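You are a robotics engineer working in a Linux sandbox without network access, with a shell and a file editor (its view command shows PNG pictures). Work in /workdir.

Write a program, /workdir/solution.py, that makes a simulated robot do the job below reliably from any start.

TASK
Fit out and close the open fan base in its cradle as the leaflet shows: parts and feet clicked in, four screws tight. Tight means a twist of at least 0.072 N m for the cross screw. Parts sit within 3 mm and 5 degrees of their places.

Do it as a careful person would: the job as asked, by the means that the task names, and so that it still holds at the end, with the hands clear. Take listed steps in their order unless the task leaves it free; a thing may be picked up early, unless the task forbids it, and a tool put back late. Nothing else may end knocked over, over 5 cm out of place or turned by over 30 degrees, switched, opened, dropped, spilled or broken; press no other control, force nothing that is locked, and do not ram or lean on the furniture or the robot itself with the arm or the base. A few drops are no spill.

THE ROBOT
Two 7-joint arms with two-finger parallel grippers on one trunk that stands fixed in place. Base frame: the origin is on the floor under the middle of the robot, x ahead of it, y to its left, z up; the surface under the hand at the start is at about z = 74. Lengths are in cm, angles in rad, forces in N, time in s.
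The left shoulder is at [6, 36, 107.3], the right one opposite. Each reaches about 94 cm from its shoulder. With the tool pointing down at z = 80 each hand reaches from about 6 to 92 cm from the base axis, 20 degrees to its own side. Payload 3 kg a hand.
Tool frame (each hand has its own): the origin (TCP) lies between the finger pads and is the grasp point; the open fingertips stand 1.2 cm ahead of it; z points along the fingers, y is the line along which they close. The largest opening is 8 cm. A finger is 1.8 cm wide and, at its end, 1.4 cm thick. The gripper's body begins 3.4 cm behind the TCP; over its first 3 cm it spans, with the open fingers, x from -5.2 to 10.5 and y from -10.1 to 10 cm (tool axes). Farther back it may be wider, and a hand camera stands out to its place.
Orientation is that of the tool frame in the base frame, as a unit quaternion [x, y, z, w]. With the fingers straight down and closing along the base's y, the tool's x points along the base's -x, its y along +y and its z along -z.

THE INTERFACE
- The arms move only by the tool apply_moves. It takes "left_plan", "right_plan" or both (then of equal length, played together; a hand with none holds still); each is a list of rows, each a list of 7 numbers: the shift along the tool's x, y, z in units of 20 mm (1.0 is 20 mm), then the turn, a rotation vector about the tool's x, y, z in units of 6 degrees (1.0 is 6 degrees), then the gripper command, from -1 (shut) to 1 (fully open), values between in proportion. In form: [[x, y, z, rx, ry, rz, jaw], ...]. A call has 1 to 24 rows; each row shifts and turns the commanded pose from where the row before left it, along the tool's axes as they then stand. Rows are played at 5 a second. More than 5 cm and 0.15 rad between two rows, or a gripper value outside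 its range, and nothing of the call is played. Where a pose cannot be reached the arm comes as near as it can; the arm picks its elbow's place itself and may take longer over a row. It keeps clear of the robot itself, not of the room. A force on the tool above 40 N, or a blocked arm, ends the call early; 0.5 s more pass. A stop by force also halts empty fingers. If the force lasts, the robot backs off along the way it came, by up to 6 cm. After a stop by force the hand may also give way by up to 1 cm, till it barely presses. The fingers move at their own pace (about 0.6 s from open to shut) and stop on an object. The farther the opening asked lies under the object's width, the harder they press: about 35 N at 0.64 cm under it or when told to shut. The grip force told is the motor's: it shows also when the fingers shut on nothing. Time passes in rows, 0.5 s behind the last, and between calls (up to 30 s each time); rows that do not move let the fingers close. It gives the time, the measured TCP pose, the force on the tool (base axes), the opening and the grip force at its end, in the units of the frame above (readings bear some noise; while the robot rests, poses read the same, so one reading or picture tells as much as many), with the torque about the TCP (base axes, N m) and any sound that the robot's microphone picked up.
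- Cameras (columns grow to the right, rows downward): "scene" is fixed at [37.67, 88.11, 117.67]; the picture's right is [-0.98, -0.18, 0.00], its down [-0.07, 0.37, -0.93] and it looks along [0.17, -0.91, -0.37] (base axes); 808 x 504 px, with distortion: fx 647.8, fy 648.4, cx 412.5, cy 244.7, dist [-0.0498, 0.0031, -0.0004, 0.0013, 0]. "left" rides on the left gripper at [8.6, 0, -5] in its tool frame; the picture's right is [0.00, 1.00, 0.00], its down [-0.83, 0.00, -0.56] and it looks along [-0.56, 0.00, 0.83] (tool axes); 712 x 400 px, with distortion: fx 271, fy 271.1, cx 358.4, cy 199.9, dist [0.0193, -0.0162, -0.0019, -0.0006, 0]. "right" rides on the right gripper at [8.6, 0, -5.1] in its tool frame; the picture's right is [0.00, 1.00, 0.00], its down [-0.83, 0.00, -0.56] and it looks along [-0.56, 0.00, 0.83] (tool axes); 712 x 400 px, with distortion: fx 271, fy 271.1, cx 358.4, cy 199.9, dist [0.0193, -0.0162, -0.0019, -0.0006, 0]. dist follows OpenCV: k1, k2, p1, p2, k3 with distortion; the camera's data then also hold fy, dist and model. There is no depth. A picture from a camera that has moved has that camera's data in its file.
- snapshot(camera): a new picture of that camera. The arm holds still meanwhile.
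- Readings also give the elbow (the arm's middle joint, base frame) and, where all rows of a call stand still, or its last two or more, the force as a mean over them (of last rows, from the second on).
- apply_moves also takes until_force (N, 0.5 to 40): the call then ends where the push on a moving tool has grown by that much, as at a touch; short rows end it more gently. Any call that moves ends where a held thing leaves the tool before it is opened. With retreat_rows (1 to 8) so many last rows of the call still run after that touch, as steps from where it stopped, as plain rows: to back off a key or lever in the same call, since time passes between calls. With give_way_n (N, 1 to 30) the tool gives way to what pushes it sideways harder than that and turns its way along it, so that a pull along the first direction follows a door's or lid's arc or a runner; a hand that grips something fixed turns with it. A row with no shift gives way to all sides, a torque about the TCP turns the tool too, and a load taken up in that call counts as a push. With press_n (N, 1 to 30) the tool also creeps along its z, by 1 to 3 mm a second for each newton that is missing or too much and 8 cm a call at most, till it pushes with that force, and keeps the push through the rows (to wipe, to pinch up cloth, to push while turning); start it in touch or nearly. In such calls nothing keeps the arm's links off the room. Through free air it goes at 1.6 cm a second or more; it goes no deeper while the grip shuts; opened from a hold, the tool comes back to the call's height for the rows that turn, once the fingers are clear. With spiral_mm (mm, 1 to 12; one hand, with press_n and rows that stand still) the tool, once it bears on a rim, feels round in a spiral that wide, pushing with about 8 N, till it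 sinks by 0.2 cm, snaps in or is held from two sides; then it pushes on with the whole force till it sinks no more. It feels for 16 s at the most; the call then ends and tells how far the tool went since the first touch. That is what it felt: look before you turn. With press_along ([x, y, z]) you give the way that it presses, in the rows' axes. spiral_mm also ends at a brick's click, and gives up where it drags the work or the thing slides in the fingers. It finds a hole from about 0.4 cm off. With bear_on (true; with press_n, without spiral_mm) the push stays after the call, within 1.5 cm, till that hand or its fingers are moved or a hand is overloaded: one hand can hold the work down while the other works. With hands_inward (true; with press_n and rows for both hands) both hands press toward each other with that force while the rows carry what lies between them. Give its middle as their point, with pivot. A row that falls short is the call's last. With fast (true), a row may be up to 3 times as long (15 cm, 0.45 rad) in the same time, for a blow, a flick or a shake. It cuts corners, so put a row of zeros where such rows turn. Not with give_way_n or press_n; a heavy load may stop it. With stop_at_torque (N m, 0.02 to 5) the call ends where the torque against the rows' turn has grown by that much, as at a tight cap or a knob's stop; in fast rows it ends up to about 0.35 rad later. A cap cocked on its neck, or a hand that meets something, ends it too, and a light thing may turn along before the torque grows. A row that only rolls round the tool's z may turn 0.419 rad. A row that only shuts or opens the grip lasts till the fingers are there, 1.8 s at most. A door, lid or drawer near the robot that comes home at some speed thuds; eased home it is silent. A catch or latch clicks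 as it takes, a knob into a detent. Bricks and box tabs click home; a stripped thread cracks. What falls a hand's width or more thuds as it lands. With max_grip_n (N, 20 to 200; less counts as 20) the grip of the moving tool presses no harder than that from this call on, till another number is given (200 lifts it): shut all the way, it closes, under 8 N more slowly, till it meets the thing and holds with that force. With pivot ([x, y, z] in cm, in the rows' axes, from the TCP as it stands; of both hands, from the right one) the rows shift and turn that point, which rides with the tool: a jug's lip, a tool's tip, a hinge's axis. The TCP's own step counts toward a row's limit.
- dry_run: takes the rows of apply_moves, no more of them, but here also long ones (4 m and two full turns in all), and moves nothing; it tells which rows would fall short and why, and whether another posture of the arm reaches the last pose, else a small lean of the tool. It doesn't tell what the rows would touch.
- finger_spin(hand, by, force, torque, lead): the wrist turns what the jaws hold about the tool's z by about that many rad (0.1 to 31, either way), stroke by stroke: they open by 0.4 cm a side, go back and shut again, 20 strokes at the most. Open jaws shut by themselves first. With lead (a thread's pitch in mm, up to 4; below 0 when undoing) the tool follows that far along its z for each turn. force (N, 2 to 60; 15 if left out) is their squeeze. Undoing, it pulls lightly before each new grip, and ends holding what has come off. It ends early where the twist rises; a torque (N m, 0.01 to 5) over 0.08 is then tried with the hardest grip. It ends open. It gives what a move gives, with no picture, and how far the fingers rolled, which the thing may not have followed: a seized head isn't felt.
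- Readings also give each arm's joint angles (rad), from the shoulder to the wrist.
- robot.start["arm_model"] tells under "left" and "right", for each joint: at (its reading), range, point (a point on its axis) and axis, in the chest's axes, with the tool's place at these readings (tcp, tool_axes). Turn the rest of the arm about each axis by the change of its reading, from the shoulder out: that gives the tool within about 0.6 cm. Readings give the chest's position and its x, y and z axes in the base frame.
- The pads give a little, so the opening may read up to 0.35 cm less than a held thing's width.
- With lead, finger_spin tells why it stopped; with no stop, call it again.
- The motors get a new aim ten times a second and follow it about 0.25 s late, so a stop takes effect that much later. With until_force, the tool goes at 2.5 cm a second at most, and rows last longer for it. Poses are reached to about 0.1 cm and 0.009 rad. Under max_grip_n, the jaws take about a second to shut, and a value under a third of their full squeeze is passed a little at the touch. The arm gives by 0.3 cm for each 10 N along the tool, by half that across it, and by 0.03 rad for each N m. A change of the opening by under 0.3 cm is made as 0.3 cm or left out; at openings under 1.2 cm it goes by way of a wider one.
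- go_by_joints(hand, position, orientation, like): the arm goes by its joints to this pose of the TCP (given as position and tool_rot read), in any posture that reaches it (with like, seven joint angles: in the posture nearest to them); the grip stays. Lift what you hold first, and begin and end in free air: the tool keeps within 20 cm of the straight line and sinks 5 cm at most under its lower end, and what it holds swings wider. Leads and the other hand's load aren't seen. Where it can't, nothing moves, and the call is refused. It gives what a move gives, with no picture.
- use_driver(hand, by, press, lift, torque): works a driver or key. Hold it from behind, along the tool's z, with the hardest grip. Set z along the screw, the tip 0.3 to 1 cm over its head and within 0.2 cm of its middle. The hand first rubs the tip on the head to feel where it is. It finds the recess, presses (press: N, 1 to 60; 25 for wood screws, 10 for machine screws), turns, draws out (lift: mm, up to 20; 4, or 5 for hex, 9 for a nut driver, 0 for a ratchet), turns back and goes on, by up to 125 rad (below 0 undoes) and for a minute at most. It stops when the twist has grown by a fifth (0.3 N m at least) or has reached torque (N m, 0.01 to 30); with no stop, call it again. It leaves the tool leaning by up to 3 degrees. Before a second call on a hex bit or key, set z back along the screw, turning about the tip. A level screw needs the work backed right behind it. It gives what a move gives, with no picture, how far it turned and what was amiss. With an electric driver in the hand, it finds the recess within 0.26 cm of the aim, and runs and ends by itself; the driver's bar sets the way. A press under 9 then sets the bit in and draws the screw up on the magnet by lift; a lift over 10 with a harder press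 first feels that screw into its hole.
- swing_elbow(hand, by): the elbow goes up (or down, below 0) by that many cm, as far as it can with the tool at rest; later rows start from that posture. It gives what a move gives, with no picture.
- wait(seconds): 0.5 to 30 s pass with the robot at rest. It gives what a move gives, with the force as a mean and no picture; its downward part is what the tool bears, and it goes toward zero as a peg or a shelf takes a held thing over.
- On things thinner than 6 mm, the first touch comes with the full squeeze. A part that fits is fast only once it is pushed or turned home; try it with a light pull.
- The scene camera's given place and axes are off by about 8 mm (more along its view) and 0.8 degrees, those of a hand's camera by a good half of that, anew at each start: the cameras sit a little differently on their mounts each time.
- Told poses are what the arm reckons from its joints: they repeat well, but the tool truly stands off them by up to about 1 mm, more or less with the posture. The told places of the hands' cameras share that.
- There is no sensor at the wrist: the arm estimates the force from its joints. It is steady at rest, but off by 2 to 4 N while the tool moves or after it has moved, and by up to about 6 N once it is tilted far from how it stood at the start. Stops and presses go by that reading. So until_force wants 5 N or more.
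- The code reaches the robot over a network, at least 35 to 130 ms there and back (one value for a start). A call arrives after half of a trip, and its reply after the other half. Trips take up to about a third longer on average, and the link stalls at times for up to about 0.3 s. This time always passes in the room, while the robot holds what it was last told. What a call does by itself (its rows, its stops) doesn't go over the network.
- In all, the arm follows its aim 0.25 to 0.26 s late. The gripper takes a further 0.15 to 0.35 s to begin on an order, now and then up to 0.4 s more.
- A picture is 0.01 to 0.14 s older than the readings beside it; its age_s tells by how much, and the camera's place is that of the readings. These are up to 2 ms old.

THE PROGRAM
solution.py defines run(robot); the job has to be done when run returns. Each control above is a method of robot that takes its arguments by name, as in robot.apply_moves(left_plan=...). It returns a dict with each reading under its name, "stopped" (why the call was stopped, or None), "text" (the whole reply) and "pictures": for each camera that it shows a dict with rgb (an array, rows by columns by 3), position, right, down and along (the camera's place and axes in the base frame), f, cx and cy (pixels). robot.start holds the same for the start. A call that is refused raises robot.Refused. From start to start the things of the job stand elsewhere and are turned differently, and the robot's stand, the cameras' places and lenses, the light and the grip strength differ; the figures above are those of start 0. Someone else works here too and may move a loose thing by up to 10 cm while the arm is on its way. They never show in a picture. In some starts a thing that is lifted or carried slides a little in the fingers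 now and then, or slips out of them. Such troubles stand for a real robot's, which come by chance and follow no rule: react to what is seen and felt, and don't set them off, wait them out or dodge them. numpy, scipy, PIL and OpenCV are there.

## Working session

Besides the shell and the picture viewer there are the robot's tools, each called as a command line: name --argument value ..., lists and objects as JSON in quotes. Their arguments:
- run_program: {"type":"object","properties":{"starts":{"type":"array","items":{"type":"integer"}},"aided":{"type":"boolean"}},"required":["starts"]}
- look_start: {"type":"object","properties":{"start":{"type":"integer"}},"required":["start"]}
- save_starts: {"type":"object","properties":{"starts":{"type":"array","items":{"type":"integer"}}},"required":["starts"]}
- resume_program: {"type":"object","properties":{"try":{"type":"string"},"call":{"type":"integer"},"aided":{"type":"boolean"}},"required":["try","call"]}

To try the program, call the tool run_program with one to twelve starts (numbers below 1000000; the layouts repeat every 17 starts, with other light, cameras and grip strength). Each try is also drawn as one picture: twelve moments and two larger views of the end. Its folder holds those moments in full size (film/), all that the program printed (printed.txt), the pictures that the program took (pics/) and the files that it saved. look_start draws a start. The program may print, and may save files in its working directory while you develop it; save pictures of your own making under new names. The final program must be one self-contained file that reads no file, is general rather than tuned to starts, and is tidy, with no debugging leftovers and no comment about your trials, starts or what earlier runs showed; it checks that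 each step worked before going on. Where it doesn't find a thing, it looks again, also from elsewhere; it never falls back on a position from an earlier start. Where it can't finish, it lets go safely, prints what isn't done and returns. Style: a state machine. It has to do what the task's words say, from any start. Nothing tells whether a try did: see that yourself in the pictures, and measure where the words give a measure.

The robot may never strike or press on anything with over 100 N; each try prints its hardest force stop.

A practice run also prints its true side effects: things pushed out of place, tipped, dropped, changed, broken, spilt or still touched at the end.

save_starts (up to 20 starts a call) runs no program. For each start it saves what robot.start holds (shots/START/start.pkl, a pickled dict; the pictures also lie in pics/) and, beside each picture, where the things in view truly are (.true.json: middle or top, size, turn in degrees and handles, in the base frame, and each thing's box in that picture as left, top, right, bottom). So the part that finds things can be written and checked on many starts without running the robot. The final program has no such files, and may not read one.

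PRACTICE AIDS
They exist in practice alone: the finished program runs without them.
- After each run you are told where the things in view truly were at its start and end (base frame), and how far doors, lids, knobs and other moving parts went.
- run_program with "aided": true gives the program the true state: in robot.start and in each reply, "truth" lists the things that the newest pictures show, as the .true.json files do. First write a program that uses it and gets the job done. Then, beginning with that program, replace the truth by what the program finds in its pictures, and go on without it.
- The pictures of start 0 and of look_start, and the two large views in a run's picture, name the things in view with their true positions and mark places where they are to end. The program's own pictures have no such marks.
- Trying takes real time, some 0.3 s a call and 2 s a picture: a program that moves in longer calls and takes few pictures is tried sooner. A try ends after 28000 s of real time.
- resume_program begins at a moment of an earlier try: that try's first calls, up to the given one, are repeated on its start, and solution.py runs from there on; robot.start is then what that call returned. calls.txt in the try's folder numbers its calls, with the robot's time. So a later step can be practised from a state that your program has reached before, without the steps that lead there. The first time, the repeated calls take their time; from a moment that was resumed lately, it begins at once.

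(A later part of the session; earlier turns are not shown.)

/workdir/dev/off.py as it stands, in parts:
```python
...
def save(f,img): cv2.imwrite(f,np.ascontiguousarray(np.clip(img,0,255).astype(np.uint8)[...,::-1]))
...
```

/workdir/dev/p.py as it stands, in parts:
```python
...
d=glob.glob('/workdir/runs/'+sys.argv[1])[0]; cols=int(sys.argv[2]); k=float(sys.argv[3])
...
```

View /workdir/runs/035_start10/film.png

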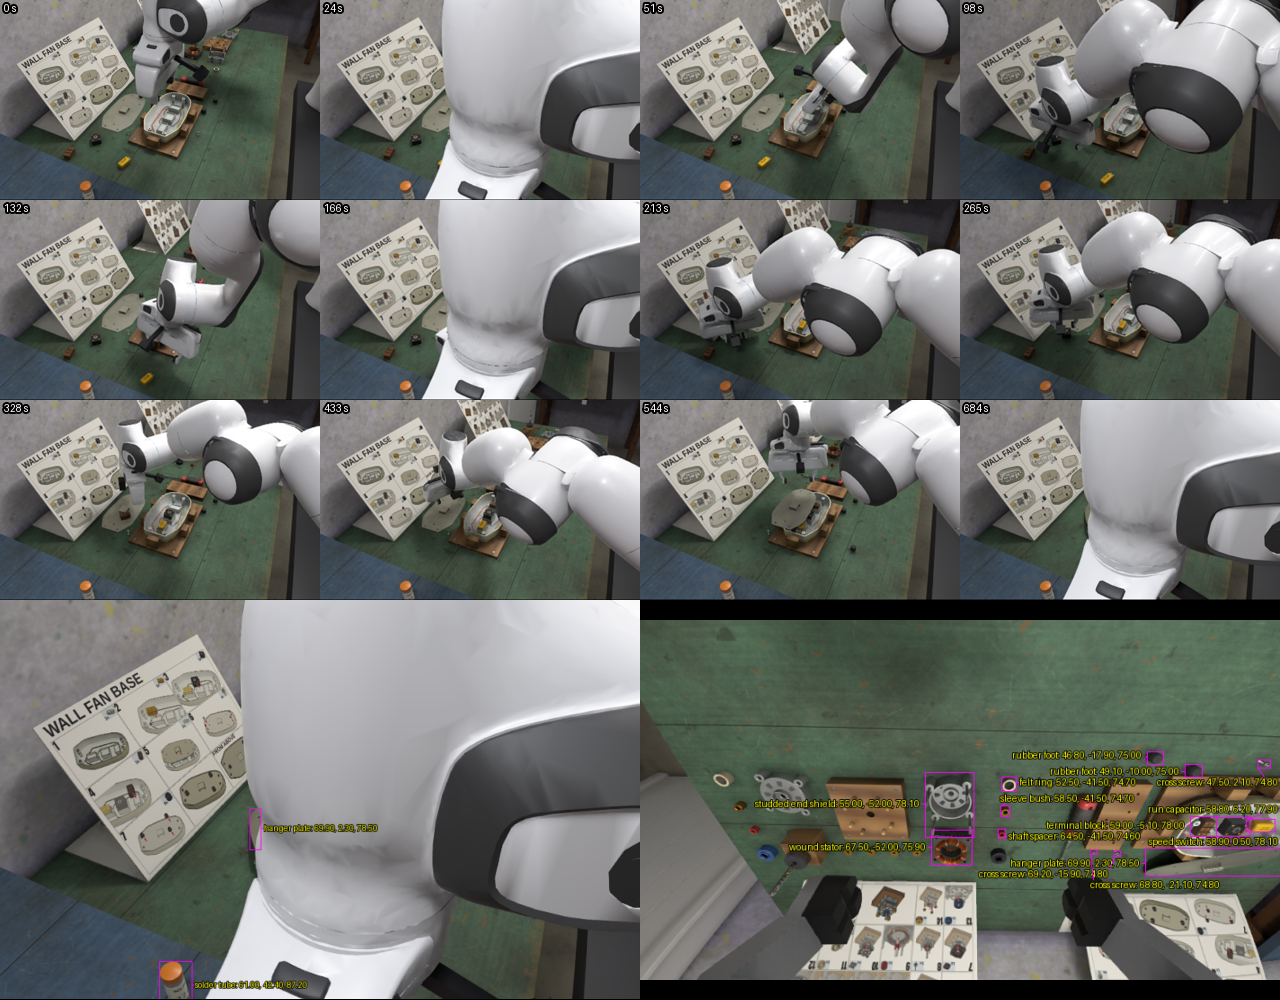

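```bash
cd /workdir; cat dev/src/26_find.py; cat dev/src/12_models.py
```

```text
# Scores of a sighting: beyond doubt even from afar, good enough from close by, worth a closer look.
SURE, SEEN, MAYBE = 0.56, 0.42, 0.2


class Thing:
    """A loose thing: its shape, where it was last seen, and how sure that sighting was."""

    def __init__(self, shape, pose, score=1.0):
        self.shape, self.pose, self.score = shape, pose, score

    @property
    def solids(self):
        return [self.pose(piece) for piece in self.shape.pieces]

    def covers(self, point, margin):
        hulls = (cv2.convexHull(np.float32(solid[:, :2])) for solid in self.solids)
        return any(cv2.pointPolygonTest(hull, tuple(point[:2]), True) > -margin for hull in hulls)


def likeliest(things):
    return max(things, key=lambda thing: thing.score)


def judge(shape, views, pose):
    """The shape at a pose, scored by its outline and, if it is small, by its colour."""
    inside = pose(0.6 * shape.points[::3])
    shown = [view.shows(inside) for view in views]
    colour = sum(sample(v.tint(shape.colour), v.project(inside)) @ s for v, s in zip(views, shown)) / (np.sum(shown) + 1)
    return Thing(shape, pose, rate(shape, views, pose)[0] * (1 - 0.4 * shape.small * ramp(colour, 0.45, 0.15)))


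def best_fit(shape, views, poses, shifts, blur, doubts, tries):
    """Tries each pose at each shift, and refines the likeliest."""
    rated = [(rate(shape, views, pose, shifts, blur), pose) for pose in poses]
    rated.sort(key=lambda guess: -guess[0].max())
    return likeliest(judge(shape, views, refine(shape, views, pose.moved(shifts[scores.argmax()]), doubts))
                     for scores, pose in rated[:tries] if scores.max() >= 0.6 * rated[0][0].max() - 0.01)


def locate(shape, views, ground, near, radius, turns, others=(), tries=8):
    """The likeliest way in which the shape lies on the ground near a point, where no other thing is."""
    blur = 1.0 if radius < 1.2 else 2.0
    step = (1.2 + blur) / max(view.scale(near) for view in views)
    spots = near + lattice(*[span(-radius, radius, step)] * 2, [0])
    for other in others:
        spots = spots[(apart(spots, other.pose.p) > 0.7 * other.shape.width) | (apart(spots, near) < step)]
    spots[:, 2] -= ground.gap(spots)
    middle = np.median(spots, axis=0)
    poses = [Pose(middle - UP * (shape.corners @ R[2]).min(), R) for R in turns]
    return best_fit(shape, views, poses, spots - middle, blur, (0.5, 0.5, 0.08, 2, 2, 15), tries)


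def locate_leaning(shape, views, near):
    """The shape in any attitude, about where the pictures agree on its colour."""
    shifts = lattice(*[span(-3, 3, 0.25)] * 3)
    colour = sum(sample(blurred(v.tint(shape.cue), 0.6 * v.scale(near)), v.project(near + shifts)) for v in views)
    poses = [Pose(near + shifts[colour.argmax()], R) for R in ANY_TURN]
    shifts = shifts[np.argsort(-colour)[:400]] - shifts[colour.argmax()]
    return best_fit(shape, views, poses, shifts, 3.0, (0.5, 0.5, 0.5, 15, 15, 15), 24)


def evidence(thing, views):
    """How long a stretch of outline speaks for a sighting, in pixels."""
    outlines = [(view, *thing.shape.outline(view, thing.pose)) for view in views]
    return (thing.score - MAYBE) * sum(weights @ view.shows(points) for view, points, _, weights in outlines)


def identify(shape, views, ground, near, others):
    """locate for close pictures, with an ever wider search while there is doubt.

    A part that has tumbled has much the same outline on several faces; its marks tell which is up.
    """
    best = locate(shape, views, ground, near, 0.7 + 0.1 * shape.width, shape.turns, others)
    enough = SEEN + 0.05 if shape in (SCREW, FOOT) else 0.62
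    if best.score < enough:
        best = likeliest([best, locate(shape, views, ground, near, 3.0, shape.turns, others)])
    if best.score < enough and not shape.small:
        poses = [best.pose.moved(turn=np.radians(turn)) for turn in lattice(*[span(-24, 24, 6)] * 2, [-6, 0, 6])]
        shifts = lattice(*[span(-2, 2, 0.4)] * 2, span(-2.4, 2.4, 0.6))
        best = likeliest([best, best_fit(shape, views, poses, shifts, 3.0, (0.5, 0.5, 0.5, 8, 8, 8), 12)])
    if best.score < enough and shape in PARTS:
        tumbled = likeliest([locate(shape, views, ground, near, 3.0, ON_A_SIDE, others),
                             locate_leaning(shape, views, near)])
        taken = ground.gap(tumbled.pose.p) < 0 or any(other.covers(tumbled.pose.p, 0) for other in others)
        tumbled.score -= 0.06 + 0.2 * taken
        best = likeliest([best, tumbled])
        size, turns = np.ptp(shape.corners, axis=0), Rotation.create_group('O').as_matrix()
        poses = [best.pose @ Pose(R=R) for R in turns if np.allclose(abs(R) @ size, size, 0.15)]
        twins = [judge(shape, views, refine(shape, views, pose, (0.2, 0.2, 0.2, 3, 3, 3))) for pose in poses]
        best.pose = max(twins, key=lambda twin: evidence(twin, views) * (1 + 0.05 * twin.pose.R[2, 2])).pose
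    return best


def recheck(shape, views, pose, doubts):
    """The shape near a pose where it is expected; doubts in cm and degrees."""
    shifts = lattice(*(span(-2 * d, 2 * d, 0.1) if d > 0.05 else [0] for d in doubts[:3]))
    start = pose.moved(shifts[rate(shape, views, pose, shifts, 1.0).argmax()])
    pose = refine(shape, views, start, doubts, pose, reaches=(3, 2, 2, 1.5))
    return Thing(shape, pose, rate(shape, views, pose)[0])


def follow_load(load, hold, view, height_known=False):
    """How a thing, taken with some hold, sits in the fingers now. A slide is believed only where it fits clearly better."""
    frame = Pose(view.tool.p, rot('Z', heading(view.tool.R[:, 1]) - 90))
    shape, views = load.shape, [view.in_frame(frame)]
    hand = views[0].tool
    rolls = {SCREW: span(-20, 20, 4), PLATE: [0]}.get(shape, span(-5, 5, 5))
    wobble = 0.2 + max(rolls) / 8
    last, first = hand @ load.pose, hand @ hold
    first = first.moved(height_known * UP * (last(shape.tip) - first(shape.tip)))
    last, first = (recheck(shape, views, pose, (0.08, 0.08, 0.01, wobble, 0.3, 0.3)) for pose in (last, first))
    stayed = likeliest([last, first])
    shifts = lattice(span(-0.9, 0.9, 0.1), [0], [0] if height_known else span(-0.8, 0.8, 0.1))
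    pads = Pose(hand(0.8 * UP))
    guesses = []
    for turn in lattice(span(-12, 12, 4 if shape.small else 2), rolls):
        pose = pads @ Pose(R=rot('YX', *turn)) @ pads.inv() @ first.pose
        scores = rate(shape, views, pose, shifts, 1.0)
        guesses.append((scores.max() - np.abs(turn).sum() / 500, pose.moved(shifts[scores.argmax()])))
    poses = [refine(shape, views, pose, (0.3, 0.05, 0.01 if height_known else 0.3, wobble, 4, 0.3), reaches=(3, 2, 2, 1.5))
             for _, pose in sorted(guesses, key=lambda guess: -guess[0])[:3]]
    slid_to = likeliest(Thing(shape, pose, rate(shape, views, pose)[0]) for pose in poses)
    best = slid_to if slid_to.score > max(stayed.score + 0.07, 0.38) else stayed
    return Thing(shape, hand.inv() @ best.pose, best.score)


def lean_of(hold):
    """The pitch of the hand at which a thing that it holds in some pose stands upright."""
    return np.degrees(np.arctan2(-hold.R[0, 2], -hold.R[2, 2]))


def follow_driver(load, view):
    """Like follow_load. The screwdriver may have swung far; the longest stretch of matching outline tells where to."""
    views, lean = [view.in_frame(view.tool)], lean_of(load.pose)

    def merit(thing):
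        moved = np.linalg.norm(thing.pose.inv()(PADS) - load.pose.inv()(PADS))
        return evidence(thing, views) - 1.5 * abs(lean_of(thing.pose) - lean) - 20 * moved

    def swung(pose, pitch, roll, step, blur):
        pose = Pose(PADS, rot('YXY', pitch, roll, -lean_of(pose))) @ Pose(-PADS) @ pose
        shifts = lattice(span(-0.7, 0.7, step), [0], span(-0.7, 0.7, step))
        scores = rate(DRIVER, views, pose, shifts, blur)
        return Thing(DRIVER, pose.moved(shifts[scores.argmax()]), (1 + blur / 5) * scores.max())

    def best_of(guesses, count, *poses):
        poses = [*poses, *(guess.pose for guess in sorted(guesses, key=merit)[-count:])]
        poses = [refine(DRIVER, views, pose, (0.2, 0.1, 0.2, 2, 2, 2), reaches=(3, 3, 2, 2, 1.5)) for pose in poses]
        return max((Thing(DRIVER, pose, rate(DRIVER, views, pose)[0]) for pose in poses), key=merit)
    best = best_of([swung(load.pose, *turn, 0.15, 2.0) for turn in lattice(span(-100, 100, 2.5), [-5, 0, 5])], 8, load.pose)
    best = best_of([swung(best.pose, lean_of(best.pose) + turn, 0, 0.1, 1.0) for turn in span(-4, 4, 0.5)], 4, best.pose)
    end_on = lean < -30 and abs(lean_of(best.pose) - lean) < 25
    return Thing(DRIVER, load.pose, best.score) if end_on else best


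class Survey:
    """Several pictures of the bench, searched together for loose things up to some height."""
    CELL = 0.3

    def __init__(self, views, cradle, ground, lost, ceiling):
        self.views, self.lost, self.ceiling = views, lost, ceiling
        xs, ys = np.arange(-26, 25.3, self.CELL), np.arange(-40, 34, self.CELL)
        self.grid = cradle(lattice(xs, ys, [0])).reshape(len(xs), len(ys), 3)
        self.grid[..., 2] -= ground.gap(self.grid)
        self.layers = []
        for view in views:
            view.ground = ground
        for points in (self.grid + 0.4 * UP, self.grid + 1.2 * UP, self.grid + 2.4 * UP):
            weights = np.array([v.shows(points) * (25 / np.linalg.norm(points - v.camera.p, axis=-1)) ** 3 for v in views])
            self.layers.append(([np.float32(v.project(points)) for v in views], weights / (weights.sum(0) + 0.1)))

    def near_loss(self, points):
        return self.lost is not None and apart(points, self.lost) < 12

    def peaks(self, shape):
        """The places that look like the shape in all pictures, the likeliest first."""
        heat = np.max([sum(np.sqrt(np.maximum(sample(view.tint(shape.cue), p), 0)) * w
                           for view, p, w in zip(self.views, *layer)) ** 2 for layer in self.layers], axis=0)
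        heat *= (self.grid[..., 2] < (TABLE if shape is PLATE else self.ceiling) + 0.1) | self.near_loss(self.grid)
        sigma = 0.25 * shape.width / self.CELL
        heat = blurred(np.float32(heat), sigma) - 0.8 * blurred(np.float32(heat), 4 * sigma)
        top = (heat == cv2.dilate(heat, np.ones((7, 7), np.uint8))) & (heat > 0.12)
        return self.grid[top][np.argsort(-heat[top] * (1 + self.near_loss(self.grid[top])))]

    def find(self, shape, count, ground, others, decoys):
        """Candidates for some things of a shape besides the other things, the likeliest first.

        Decoys are places known to look like the shape.
        """
        def suspicion(point):
            return sum(apart(point, decoy) < 0.5 + shape.width / 3 for decoy in decoys)
        peaks = [p for p in self.peaks(shape) if not any(thing.covers(p, 0.3) for thing in others)]
        order = np.argsort([rank + 8 * suspicion(peak) for rank, peak in enumerate(peaks)])
        found = []
        for rank in order[:count + (16 if shape is SCREW else 10)]:
            if sum(thing.score > SURE for thing in found) >= count:
                break
            views = [v for v in self.views if v.shows(peaks[rank] + ring(0.3, 0.8, 4)).all()]
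            views.sort(key=lambda v: np.linalg.norm(v.camera.p - peaks[rank]))
            if views and not any(thing.score > SURE and thing.covers(peaks[rank], 0.5) for thing in found):
                thing = locate(shape, views[:5], ground, peaks[rank], 0.6 + 0.12 * shape.width, shape.turns, tries=4)
                if shape not in (SCREW, FOOT):
                    thing.score = max(thing.score, 0.3 + thing.score / 3 - rank / 40)
                thing.score -= 0.08 * suspicion(thing.pose.p)
                found += [thing] if thing.score > MAYBE else []
        found.sort(key=lambda thing: -thing.score - 0.1 * self.near_loss(thing.pose.p))
        return [thing for i, thing in enumerate(found)
                if not any(other.covers(thing.pose.p, 0.3 if other.shape.small else 0.8) for other in found[:i] + others)]


def box(x, y, z, centre=(0, 0, 0), round_by=0.0):
    """The corners of a box of the given size, or points on its rounded corners."""
    corner = unit(lattice(*[[0, 1, 2.4]] * 3)[1:]) * round_by + np.array([x, y, z]) / 2 - round_by
    return np.unique((corner[:, None] * lattice(*[[-1, 1]] * 3)).reshape(-1, 3).round(6), axis=0) + centre


def lathe(*profile, at=(0, 0, 0), count=24):
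    """A convex turned piece with a profile of (radius, z)."""
    return np.vstack([ring(radius, z, count) for radius, z in profile]) + at


def disc(radius, at, count=12):
    return lathe((radius, 0), (radius, 0.003), at=at, count=count)


class Shape:
    """A thing as convex pieces, cut up into short edges. Its z points up when it is in its place.

    Marks are flat pieces on its top that hide nothing. Turns are the ways in which it may lie, as
    angles about z, x and y. The cue is the look by which it is first noticed.
    """

    def __init__(self, name, cue, pieces, marks=(), turns=(), step=0.25):
        self.name, self.cue, self.pieces = name, cue, pieces
        self.colour = 'grey' if cue in ('black', 'glossy', 'glint') else cue
        self.turns = [rot('ZXY', *angles) for angles in turns]
        hulls = [ConvexHull(points) for points in [*pieces, *marks]]
        self.planes = [np.unique(hull.equations.round(4), axis=0) for hull in hulls[:len(pieces)]]
        self.corners = np.vstack(pieces)
        self.radius = np.linalg.norm(self.corners, axis=1).max()
        self.small = self.radius < 5
        self.width = np.ptp(self.corners[:, 0])
        self.tip = self.corners[:, 2].min() * UP
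        rows = []
        for number, hull in enumerate(hulls):
            normals = hull.equations[:, :3]
            for face, k in np.argwhere(hull.neighbors > np.arange(len(normals))[:, None]):
                other = hull.neighbors[face, k]
                a, b = hull.points[np.delete(hull.simplices[face], k)]
                count = int(np.linalg.norm(b - a) / step + 0.9)
                if normals[face] @ normals[other] < 0.9999:
                    rows += [(a + (b - a) * (i + 0.5) / count, (b - a) / count, normals[face], normals[other])
                             for i in range(count)]
            if number < len(pieces):
                self.first_mark = len(rows)
        self.points, self.edges, *self.faces = np.array(rows).transpose(1, 0, 2)

    def outline(self, view, pose):
        """The edges that a view shows: their points, their normals in the picture, their weights."""
        rays = pose.inv()(view.camera.p) - self.points
        one, other = (dot(rays, normals) > 0 for normals in self.faces)
        weights = (one ^ other) + 0.5 * (one & other & (dot(*self.faces) < 0.75))
        weights[self.first_mark:] *= ramp(unit(rays[self.first_mark:])[:, 2], 0.2, 0.6)
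        shown = np.flatnonzero(weights)
        for planes in self.planes:
            height = self.points[shown] @ planes[:, :3].T + planes[:, 3] + 0.004
            climb = rays[shown] @ planes[:, :3].T + 1e-12
            enter = np.where(climb < 0, -height / climb, 0).max(1, initial=0)
            shown = shown[enter > np.where(climb > 0, -height / climb, 1).min(1)]
        points = pose(self.points[shown])
        along = view.project(points + self.edges[shown] @ pose.R.T) - view.project(points)
        return points, unit(along[:, ::-1] * [1, -1]), weights[shown] * np.linalg.norm(along, axis=1)


YAWS = np.arange(0, 360, 12)
ON_A_SIDE = [rot('ZXY', yaw, *side) for yaw in YAWS for side in ((90, 0), (0, 90), (180, 0))]
ANY_TURN = [rot('ZXZ', yaw, tilt, spin) for tilt in range(9, 180, 18) for spin in range(0, 180, 18)
            for yaw in span(0, 360, 18 / np.sin(np.radians(tilt)))[1:]]
CAPACITOR = Shape('capacitor', 'yellow',
                  [box(1.96, 3.72, 1.76, round_by=0.42)] + [box(0.3, 0.7, 0.06, (x, -2.22, 0)) for x in (-0.4, 0.4)],
                  turns=lattice(YAWS, [0], [0]))
SWITCH = Shape('switch', 'glossy', [box(2.92, 3.3, 2.0)],
               [disc(0.28, at) for at in lattice([-1, 1], [-1.2, 1.2], [1.11])]
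               + [disc(0.7, (0, 0, 1.15), 6) @ rot('Z', 30), disc(0.3, (0, 0, 1.15))],
               turns=lattice(YAWS[:15], [0], [0]))
TERMINAL = Shape('terminal block', 'brown',
                 [box(3.57, 1.97, 1.76)] + [box(0.06, 1.97, 0.2, (x, 0, 0.98)) for x in (-0.6, 0.6)],
                 [disc(0.24, at) for at in lattice([-1.2, 0, 1.2], [-0.5, 0.5], [0.96])],
                 turns=lattice(YAWS[:15], [0], [0]))
PARTS = CAPACITOR, SWITCH, TERMINAL
FOOT = Shape('foot', 'black', [lathe((0.9, -0.7), (0.76, 0.7)), lathe((0.2, -0.7), (0.2, -1.0), (0.1, -1.15), count=12)],
             turns=[(0, 0, 0), (0, 180, 0), *lattice(YAWS[::2], [32, 95, 128, 143], [0])], step=0.2)
SCREW = Shape('screw', 'glint',
              [lathe((0.42, 0.3), (0.42, 0.68), (0.35, 0.78)), lathe((0.22, 0.3), (0.22, -0.8), count=12)],
              [disc(0.29, (0, 0, 0.78), 16)], turns=[(0, 0, 0), (0, 180, 0), *lattice(YAWS, [80], [0])], step=0.12)
SCREW_HEAD = Shape('screw head', 'glint', SCREW.pieces[:1], [disc(0.29, (0, 0, 0.78), 16)], step=0.12)
PLATE = Shape('plate', 'pale', [np.vstack([PLATE_EDGE, PLATE_EDGE - 0.1 * UP]), box(2.8, 3.2, 1.2, (0, 0.45, 0.6))],
              [disc(0.28, at) for at in PLATE_HOLES], turns=lattice(np.arange(0, 360, 4), [0], [0]), step=0.5)
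DRIVER = Shape('screwdriver', 'red',
               [lathe((0.7, 9.2), (1.15, 8.9), (1.5, 8.3), (1.62, 7.4)),
                lathe((1.62, 7.4), (1.58, 4.3), (1.45, 2.8), (1.22, 1.2)),
                lathe((1.22, 1.2), (1.3, -0.4), (1.15, -0.9), (0.85, -1.2)),
                lathe((0.27, -1.2), (0.27, -9.8), count=12), lathe((0.27, -9.8), (0.27, -10.6), (0.06, -11.2), count=12)],
               turns=lattice(np.arange(0, 360, 4), [90], [0]), step=0.4)
BIT = Shape('bit', 'black', DRIVER.pieces[-1:], step=0.12)
BIT_POINT = 0.55                                             # how far beyond its outline the bit bears
```

```bash
cd /workdir/dev; cat p.py; python p.py 035_start10 3 0.7 326 328 330 332 334 336 && cp /tmp/a.png /tmp/a1.png; python p.py 035_start13 3 0.7 97 99 101 117 119 121 && cp /tmp/a.png /tmp/a2.png; python p.py 035_start6 3 0.7 789 791 793 && cp /tmp/a.png /tmp/a3.png; python -c "
from PIL import Image
I=[Image.open('/tmp/a%d.png'%i) for i in (1,2,3)]
W=max(i.width for i in I);H=sum(i.height for i in I)
o=Image.new('RGB',(W,H));y=0
for i in I:o.paste(i,(0,y));y+=i.height
o.save('/tmp/a.png')"; cat src/10_shapes.py; cat src/40_plan.py
```

```text
# p.py RUN cols scale n...   (call numbers of snapshots) -> /tmp/a.png
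import sys,glob,os,pickle,cv2,numpy as np
d=glob.glob('/workdir/runs/'+sys.argv[1])[0]; cols=int(sys.argv[2]); k=float(sys.argv[3])
L=pickle.load(open(d+'/views.pkl','rb'))
fs=[f for f in sorted(glob.glob(d+'/pics/*.png'),key=lambda f:int(os.path.basename(f).split('_')[0])) if not os.path.basename(f).startswith('000') and 'scene' not in f]
F={l['n']:f for l,f in zip(L,fs)}; ims=[]
for a in sys.argv[4:]:
    n,_,b=a.partition(':'); n=str(min(F,key=lambda k:abs(k-int(n)))); im=cv2.imread(F[int(n)])
    if b=='c': b='256,130,456,330'
    if b: x0,y0,x1,y1=map(int,b.split(',')); im=im[y0:y1,x0:x1]
    im=cv2.resize(im,None,fx=k,fy=k,interpolation=cv2.INTER_CUBIC if k>1 else cv2.INTER_AREA); cv2.putText(im,n,(3,14),0,.5,(0,255,255),1,cv2.LINE_AA); ims.append(im)
h=max(i.shape[0] for i in ims); w=max(i.shape[1] for i in ims); out=np.zeros((h*-(-len(ims)//cols),w*cols,3),np.uint8)
for j,i in enumerate(ims): out[j//cols*h:j//cols*h+i.shape[0],j%cols*w:j%cols*w+i.shape[1]]=i
cv2.imwrite('/tmp/a.png',out)

# ---------------------------------------------------------------------------------- shapes
# The cradle, the base and the plate share one kind of frame: x ahead, y along the base toward
# its flat end, z as in the room.

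TABLE = 74.0
BOARD_TOP, HOLDER_TOP, PLATE_TOP, RIM_TOP = 75.2, 75.92, 79.75, 79.9


def slab(x0, x1, y0, y1, z):
    return np.array([[x0, y0, z], [x1, y0, z], [x1, y1, z], [x0, y1, z]], float)


def mirrored(half, z):
    half = np.c_[half, np.full(len(half), z)]
    return np.vstack([half, half[::-1] * [-1, 1, 1]])


def along_edge(polygon, step, outward=0.0):
    """Evenly spaced points along a level convex polygon, moved outward by some distance."""
    closed = np.vstack([polygon, polygon[:1]])
    lengths = np.r_[0, np.cumsum(np.linalg.norm(np.diff(closed, axis=0), axis=1))]
    marks = np.arange(step / 2, lengths[-1], step)
    points = np.column_stack([np.interp(marks, lengths, c) for c in closed.T])
    normals = unit(np.cross(np.diff(closed, axis=0), UP))[np.searchsorted(lengths, marks) - 1]
    return points + outward * normals * np.sign(dot(normals, points - polygon.mean(0)))[:, None]


DOTS = lattice([-7, 7], [-12.5, 12.5], [75.24])
SCREW_RACK = lattice([-5.5, -1.5, 2.5, 6.5], [-19.31], [HOLDER_TOP])
FOOT_RACK = lattice([-4.5, 0.5, 5.5], [-22.92], [HOLDER_TOP])
BOSSES = np.array([(-2.5, 10.12, 79.57), (2.0, -9.4, 79.57), (2.5, 10.12, 79.57), (-2.0, -9.4, 79.57)])
SCREW_HOLES = BOSSES * [1, 1, 0]                                             # z = 0 is the plate's top
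FOOT_HOLES = np.array([(0, 8.32, 0), (3.6, -5.5, 0), (-3.6, -5.5, 0)])
PLATE_HOLES = np.vstack([SCREW_HOLES, FOOT_HOLES])

RIM = mirrored([(3.1, 11.63), (3.7, 11.45), (4.15, 10.95), (5.95, 7.4), (6.35, 6.1), (6.45, 4.8), (6.4, 0.5),
                (6.05, -5.2), (5.7, -7), (5.15, -8.65), (4.3, -9.8), (3.2, -10.85), (1.6, -11.55), (0.5, -11.65)], RIM_TOP)
BOARD = slab(-8.7, 8.7, -14, 14, BOARD_TOP)
HOLDER = slab(-7.5, 8.5, -24.7, -17.4, HOLDER_TOP)
# Spots beside the holder and the board: x, y and the heading toward the wall.
WALL_SPOTS = np.vstack([lattice([-4.5, 5.5], [-15.8], [-90]), lattice([-4.5, 0.5, 5.5], [-26.2], [90]),
                        lattice([10], [-21], [180]), lattice([-9], [-21], [0]),
                        lattice([-4.5, 5.5], [-15.6], [90]), lattice([-5, 5], [15.5], [-90]),
                        lattice([10.2], [-10, 10], [180]), lattice([-10.2], [-10, 10], [0])])
HOLLOW = [along_edge(RIM, 1.0, -0.5) - 2.3 * UP, along_edge(RIM, 1.0, -1.6) - 4.2 * UP,
          *(boss + ring(0.6, 0) for boss in BOSSES),
          slab(-1.6, 1.6, 3.1, 8.1, 77.6), slab(-2.1, 2.1, -2.7, 1.9, 77.6), slab(-2.4, 2.4, -7.5, -4.3, 77.6)]
PLATE_EDGE = along_edge(RIM, 1.0, -0.42) * [1, 1, 0]
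FIXTURES = [BOARD, HOLDER, *(hole + ring(0.5, -0.7) for hole in SCREW_RACK),
            slab(-1.9, 1.9, -13.8, 13.8, 78.5), slab(-8.5, 8.5, 2.3, 5.6, 78.5), slab(-8.5, 8.5, -6.2, -2.9, 78.5), RIM,
            *(at + ring(1.5, 0) for at in lattice([-6.5, -0.5, 5.5, 11.5], [-42.5], [76.2])),
            slab(-12, 16, -75, -46, 83),                                     # the motor kit
            slab(-45, 50, 34.5, 60, 84), slab(-12, 16, 39, 60, 95)]          # the side table with its bottles
LEAFLETS = [(26, -20, 20), (21, -75, -39)]                                   # lower edge, from y, to y


# ---------------------------------------------------------------------------------- planning

# Camera stations round the cradle: x, y, height above the bench, the hand's yaw and pitch.
TOURS = {'left': [(-22, 13, 27, 0, -15), (-12, 1, 22, 0, 0), (1, 2, 27, 55, -8),
                  (0, 13, 22, -90, -10), (16, 9, 23, -180, -25), (4, 0, 20, -180, -30)],
         'right': [(-22, -17, 27, 0, -15), (-12, -6, 22, 0, 0), (3, -14, 27, -65, -12),
                   (0, -17, 22, 90, -10), (16, -11, 23, 180, -25), (4, -4, 20, 180, -30)]}

# Where a thing stands in close looks: degrees right and down in the picture, and its distance.
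CLOSE_LOOKS = np.array([(0, -23, 12), (30, 2, 14), (-30, 2, 14)], float)


def within_reach(arm, pos, angles):
    """The position, drawn toward the shoulder as far as need be."""
    for _ in range(3):
        pos = pos - unit((pos - arm.shoulder) * [1, 1, 0]) * max(0, -arm.posture(pos, angles)[0])
    return pos


def station(arm, frame, x, y, height, yaw, pitch):
    angles = np.array([frame.yaw + yaw, pitch, 0])
    return within_reach(arm, frame([x, y, TABLE + height]) - hand_rot(angles) @ CAMERA.p, angles), angles


def sight_line(angles, right, down):
    """The direction in which the camera sees what stands so many degrees off the picture's middle."""
    return hand_rot(angles) @ CAMERA.R @ unit(np.r_[np.tan(np.radians([right, down])), 1])


def plan_looks(arm, ground, point, zoom, avoid_yaws):
    """Hand poses for close looks at a point from several sides: (cost, arm, positions, angles)."""
    angles = lattice(span(-240, 240, 15), [0, -15, -30], [0])
    rays = np.stack([sight_line(angles, right, down) for right, down, _ in CLOSE_LOOKS], axis=1)
    pos = point - rays * CLOSE_LOOKS[:, 2:] * zoom - hand_rot(angles)[:, None] @ CAMERA.p
    cost = np.abs(angles[:, 0] - arm.angles[0]) / 120 - angles[:, 1] / 30 + 1.5 * arm.parked
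    for i in range(len(CLOSE_LOOKS)):
        for _ in range(3):
            back = np.maximum(0, 1 - ground.room(pos[:, i], angles, 8, 2)) / -rays[:, i, 2]
            pos[:, i] -= rays[:, i] * back[:, None]
            cost += back / 3
        sight = point - rays[:, i, None] * span(2, 10, 0.5)[:, None]
        cost += 3 * (ground.gap(sight - UP, 1).min(1) < 0)
        cost[~arm.reaches(pos[:, i], angles) | (ground.room(pos[:, i], angles, 8, 2) < 0.5)] = np.inf
    for yaw in avoid_yaws:
        cost += 6 * (np.abs(wrap(angles[:, 0] - yaw)) < 80)
    best = cost.argmin()
    return cost[best], arm, pos[best], angles[best]



def detour(cradle, start, goal):
    """Corners of a way that keeps a load beside the cradle for as long as it can."""
    start, goal = cradle.inv()([start, goal])
    corners = lattice([-13, 13], [-18, 18, start[1], goal[1]], [start[2]])
    ways = [[]] + [[a] for a in corners] + [[a, b] for a in corners for b in corners]

    def cost(way):
        legs = np.linspace([start, *way], [*way, goal], 40)
        over = np.all(np.abs(legs[..., :2]) < (9.5, 15), axis=-1).mean(0)
        return apart(legs[0], legs[-1]) @ (1 + 3 * over) + 2 * len(way)
    return [cradle(corner) for corner in min(ways, key=cost)]
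```

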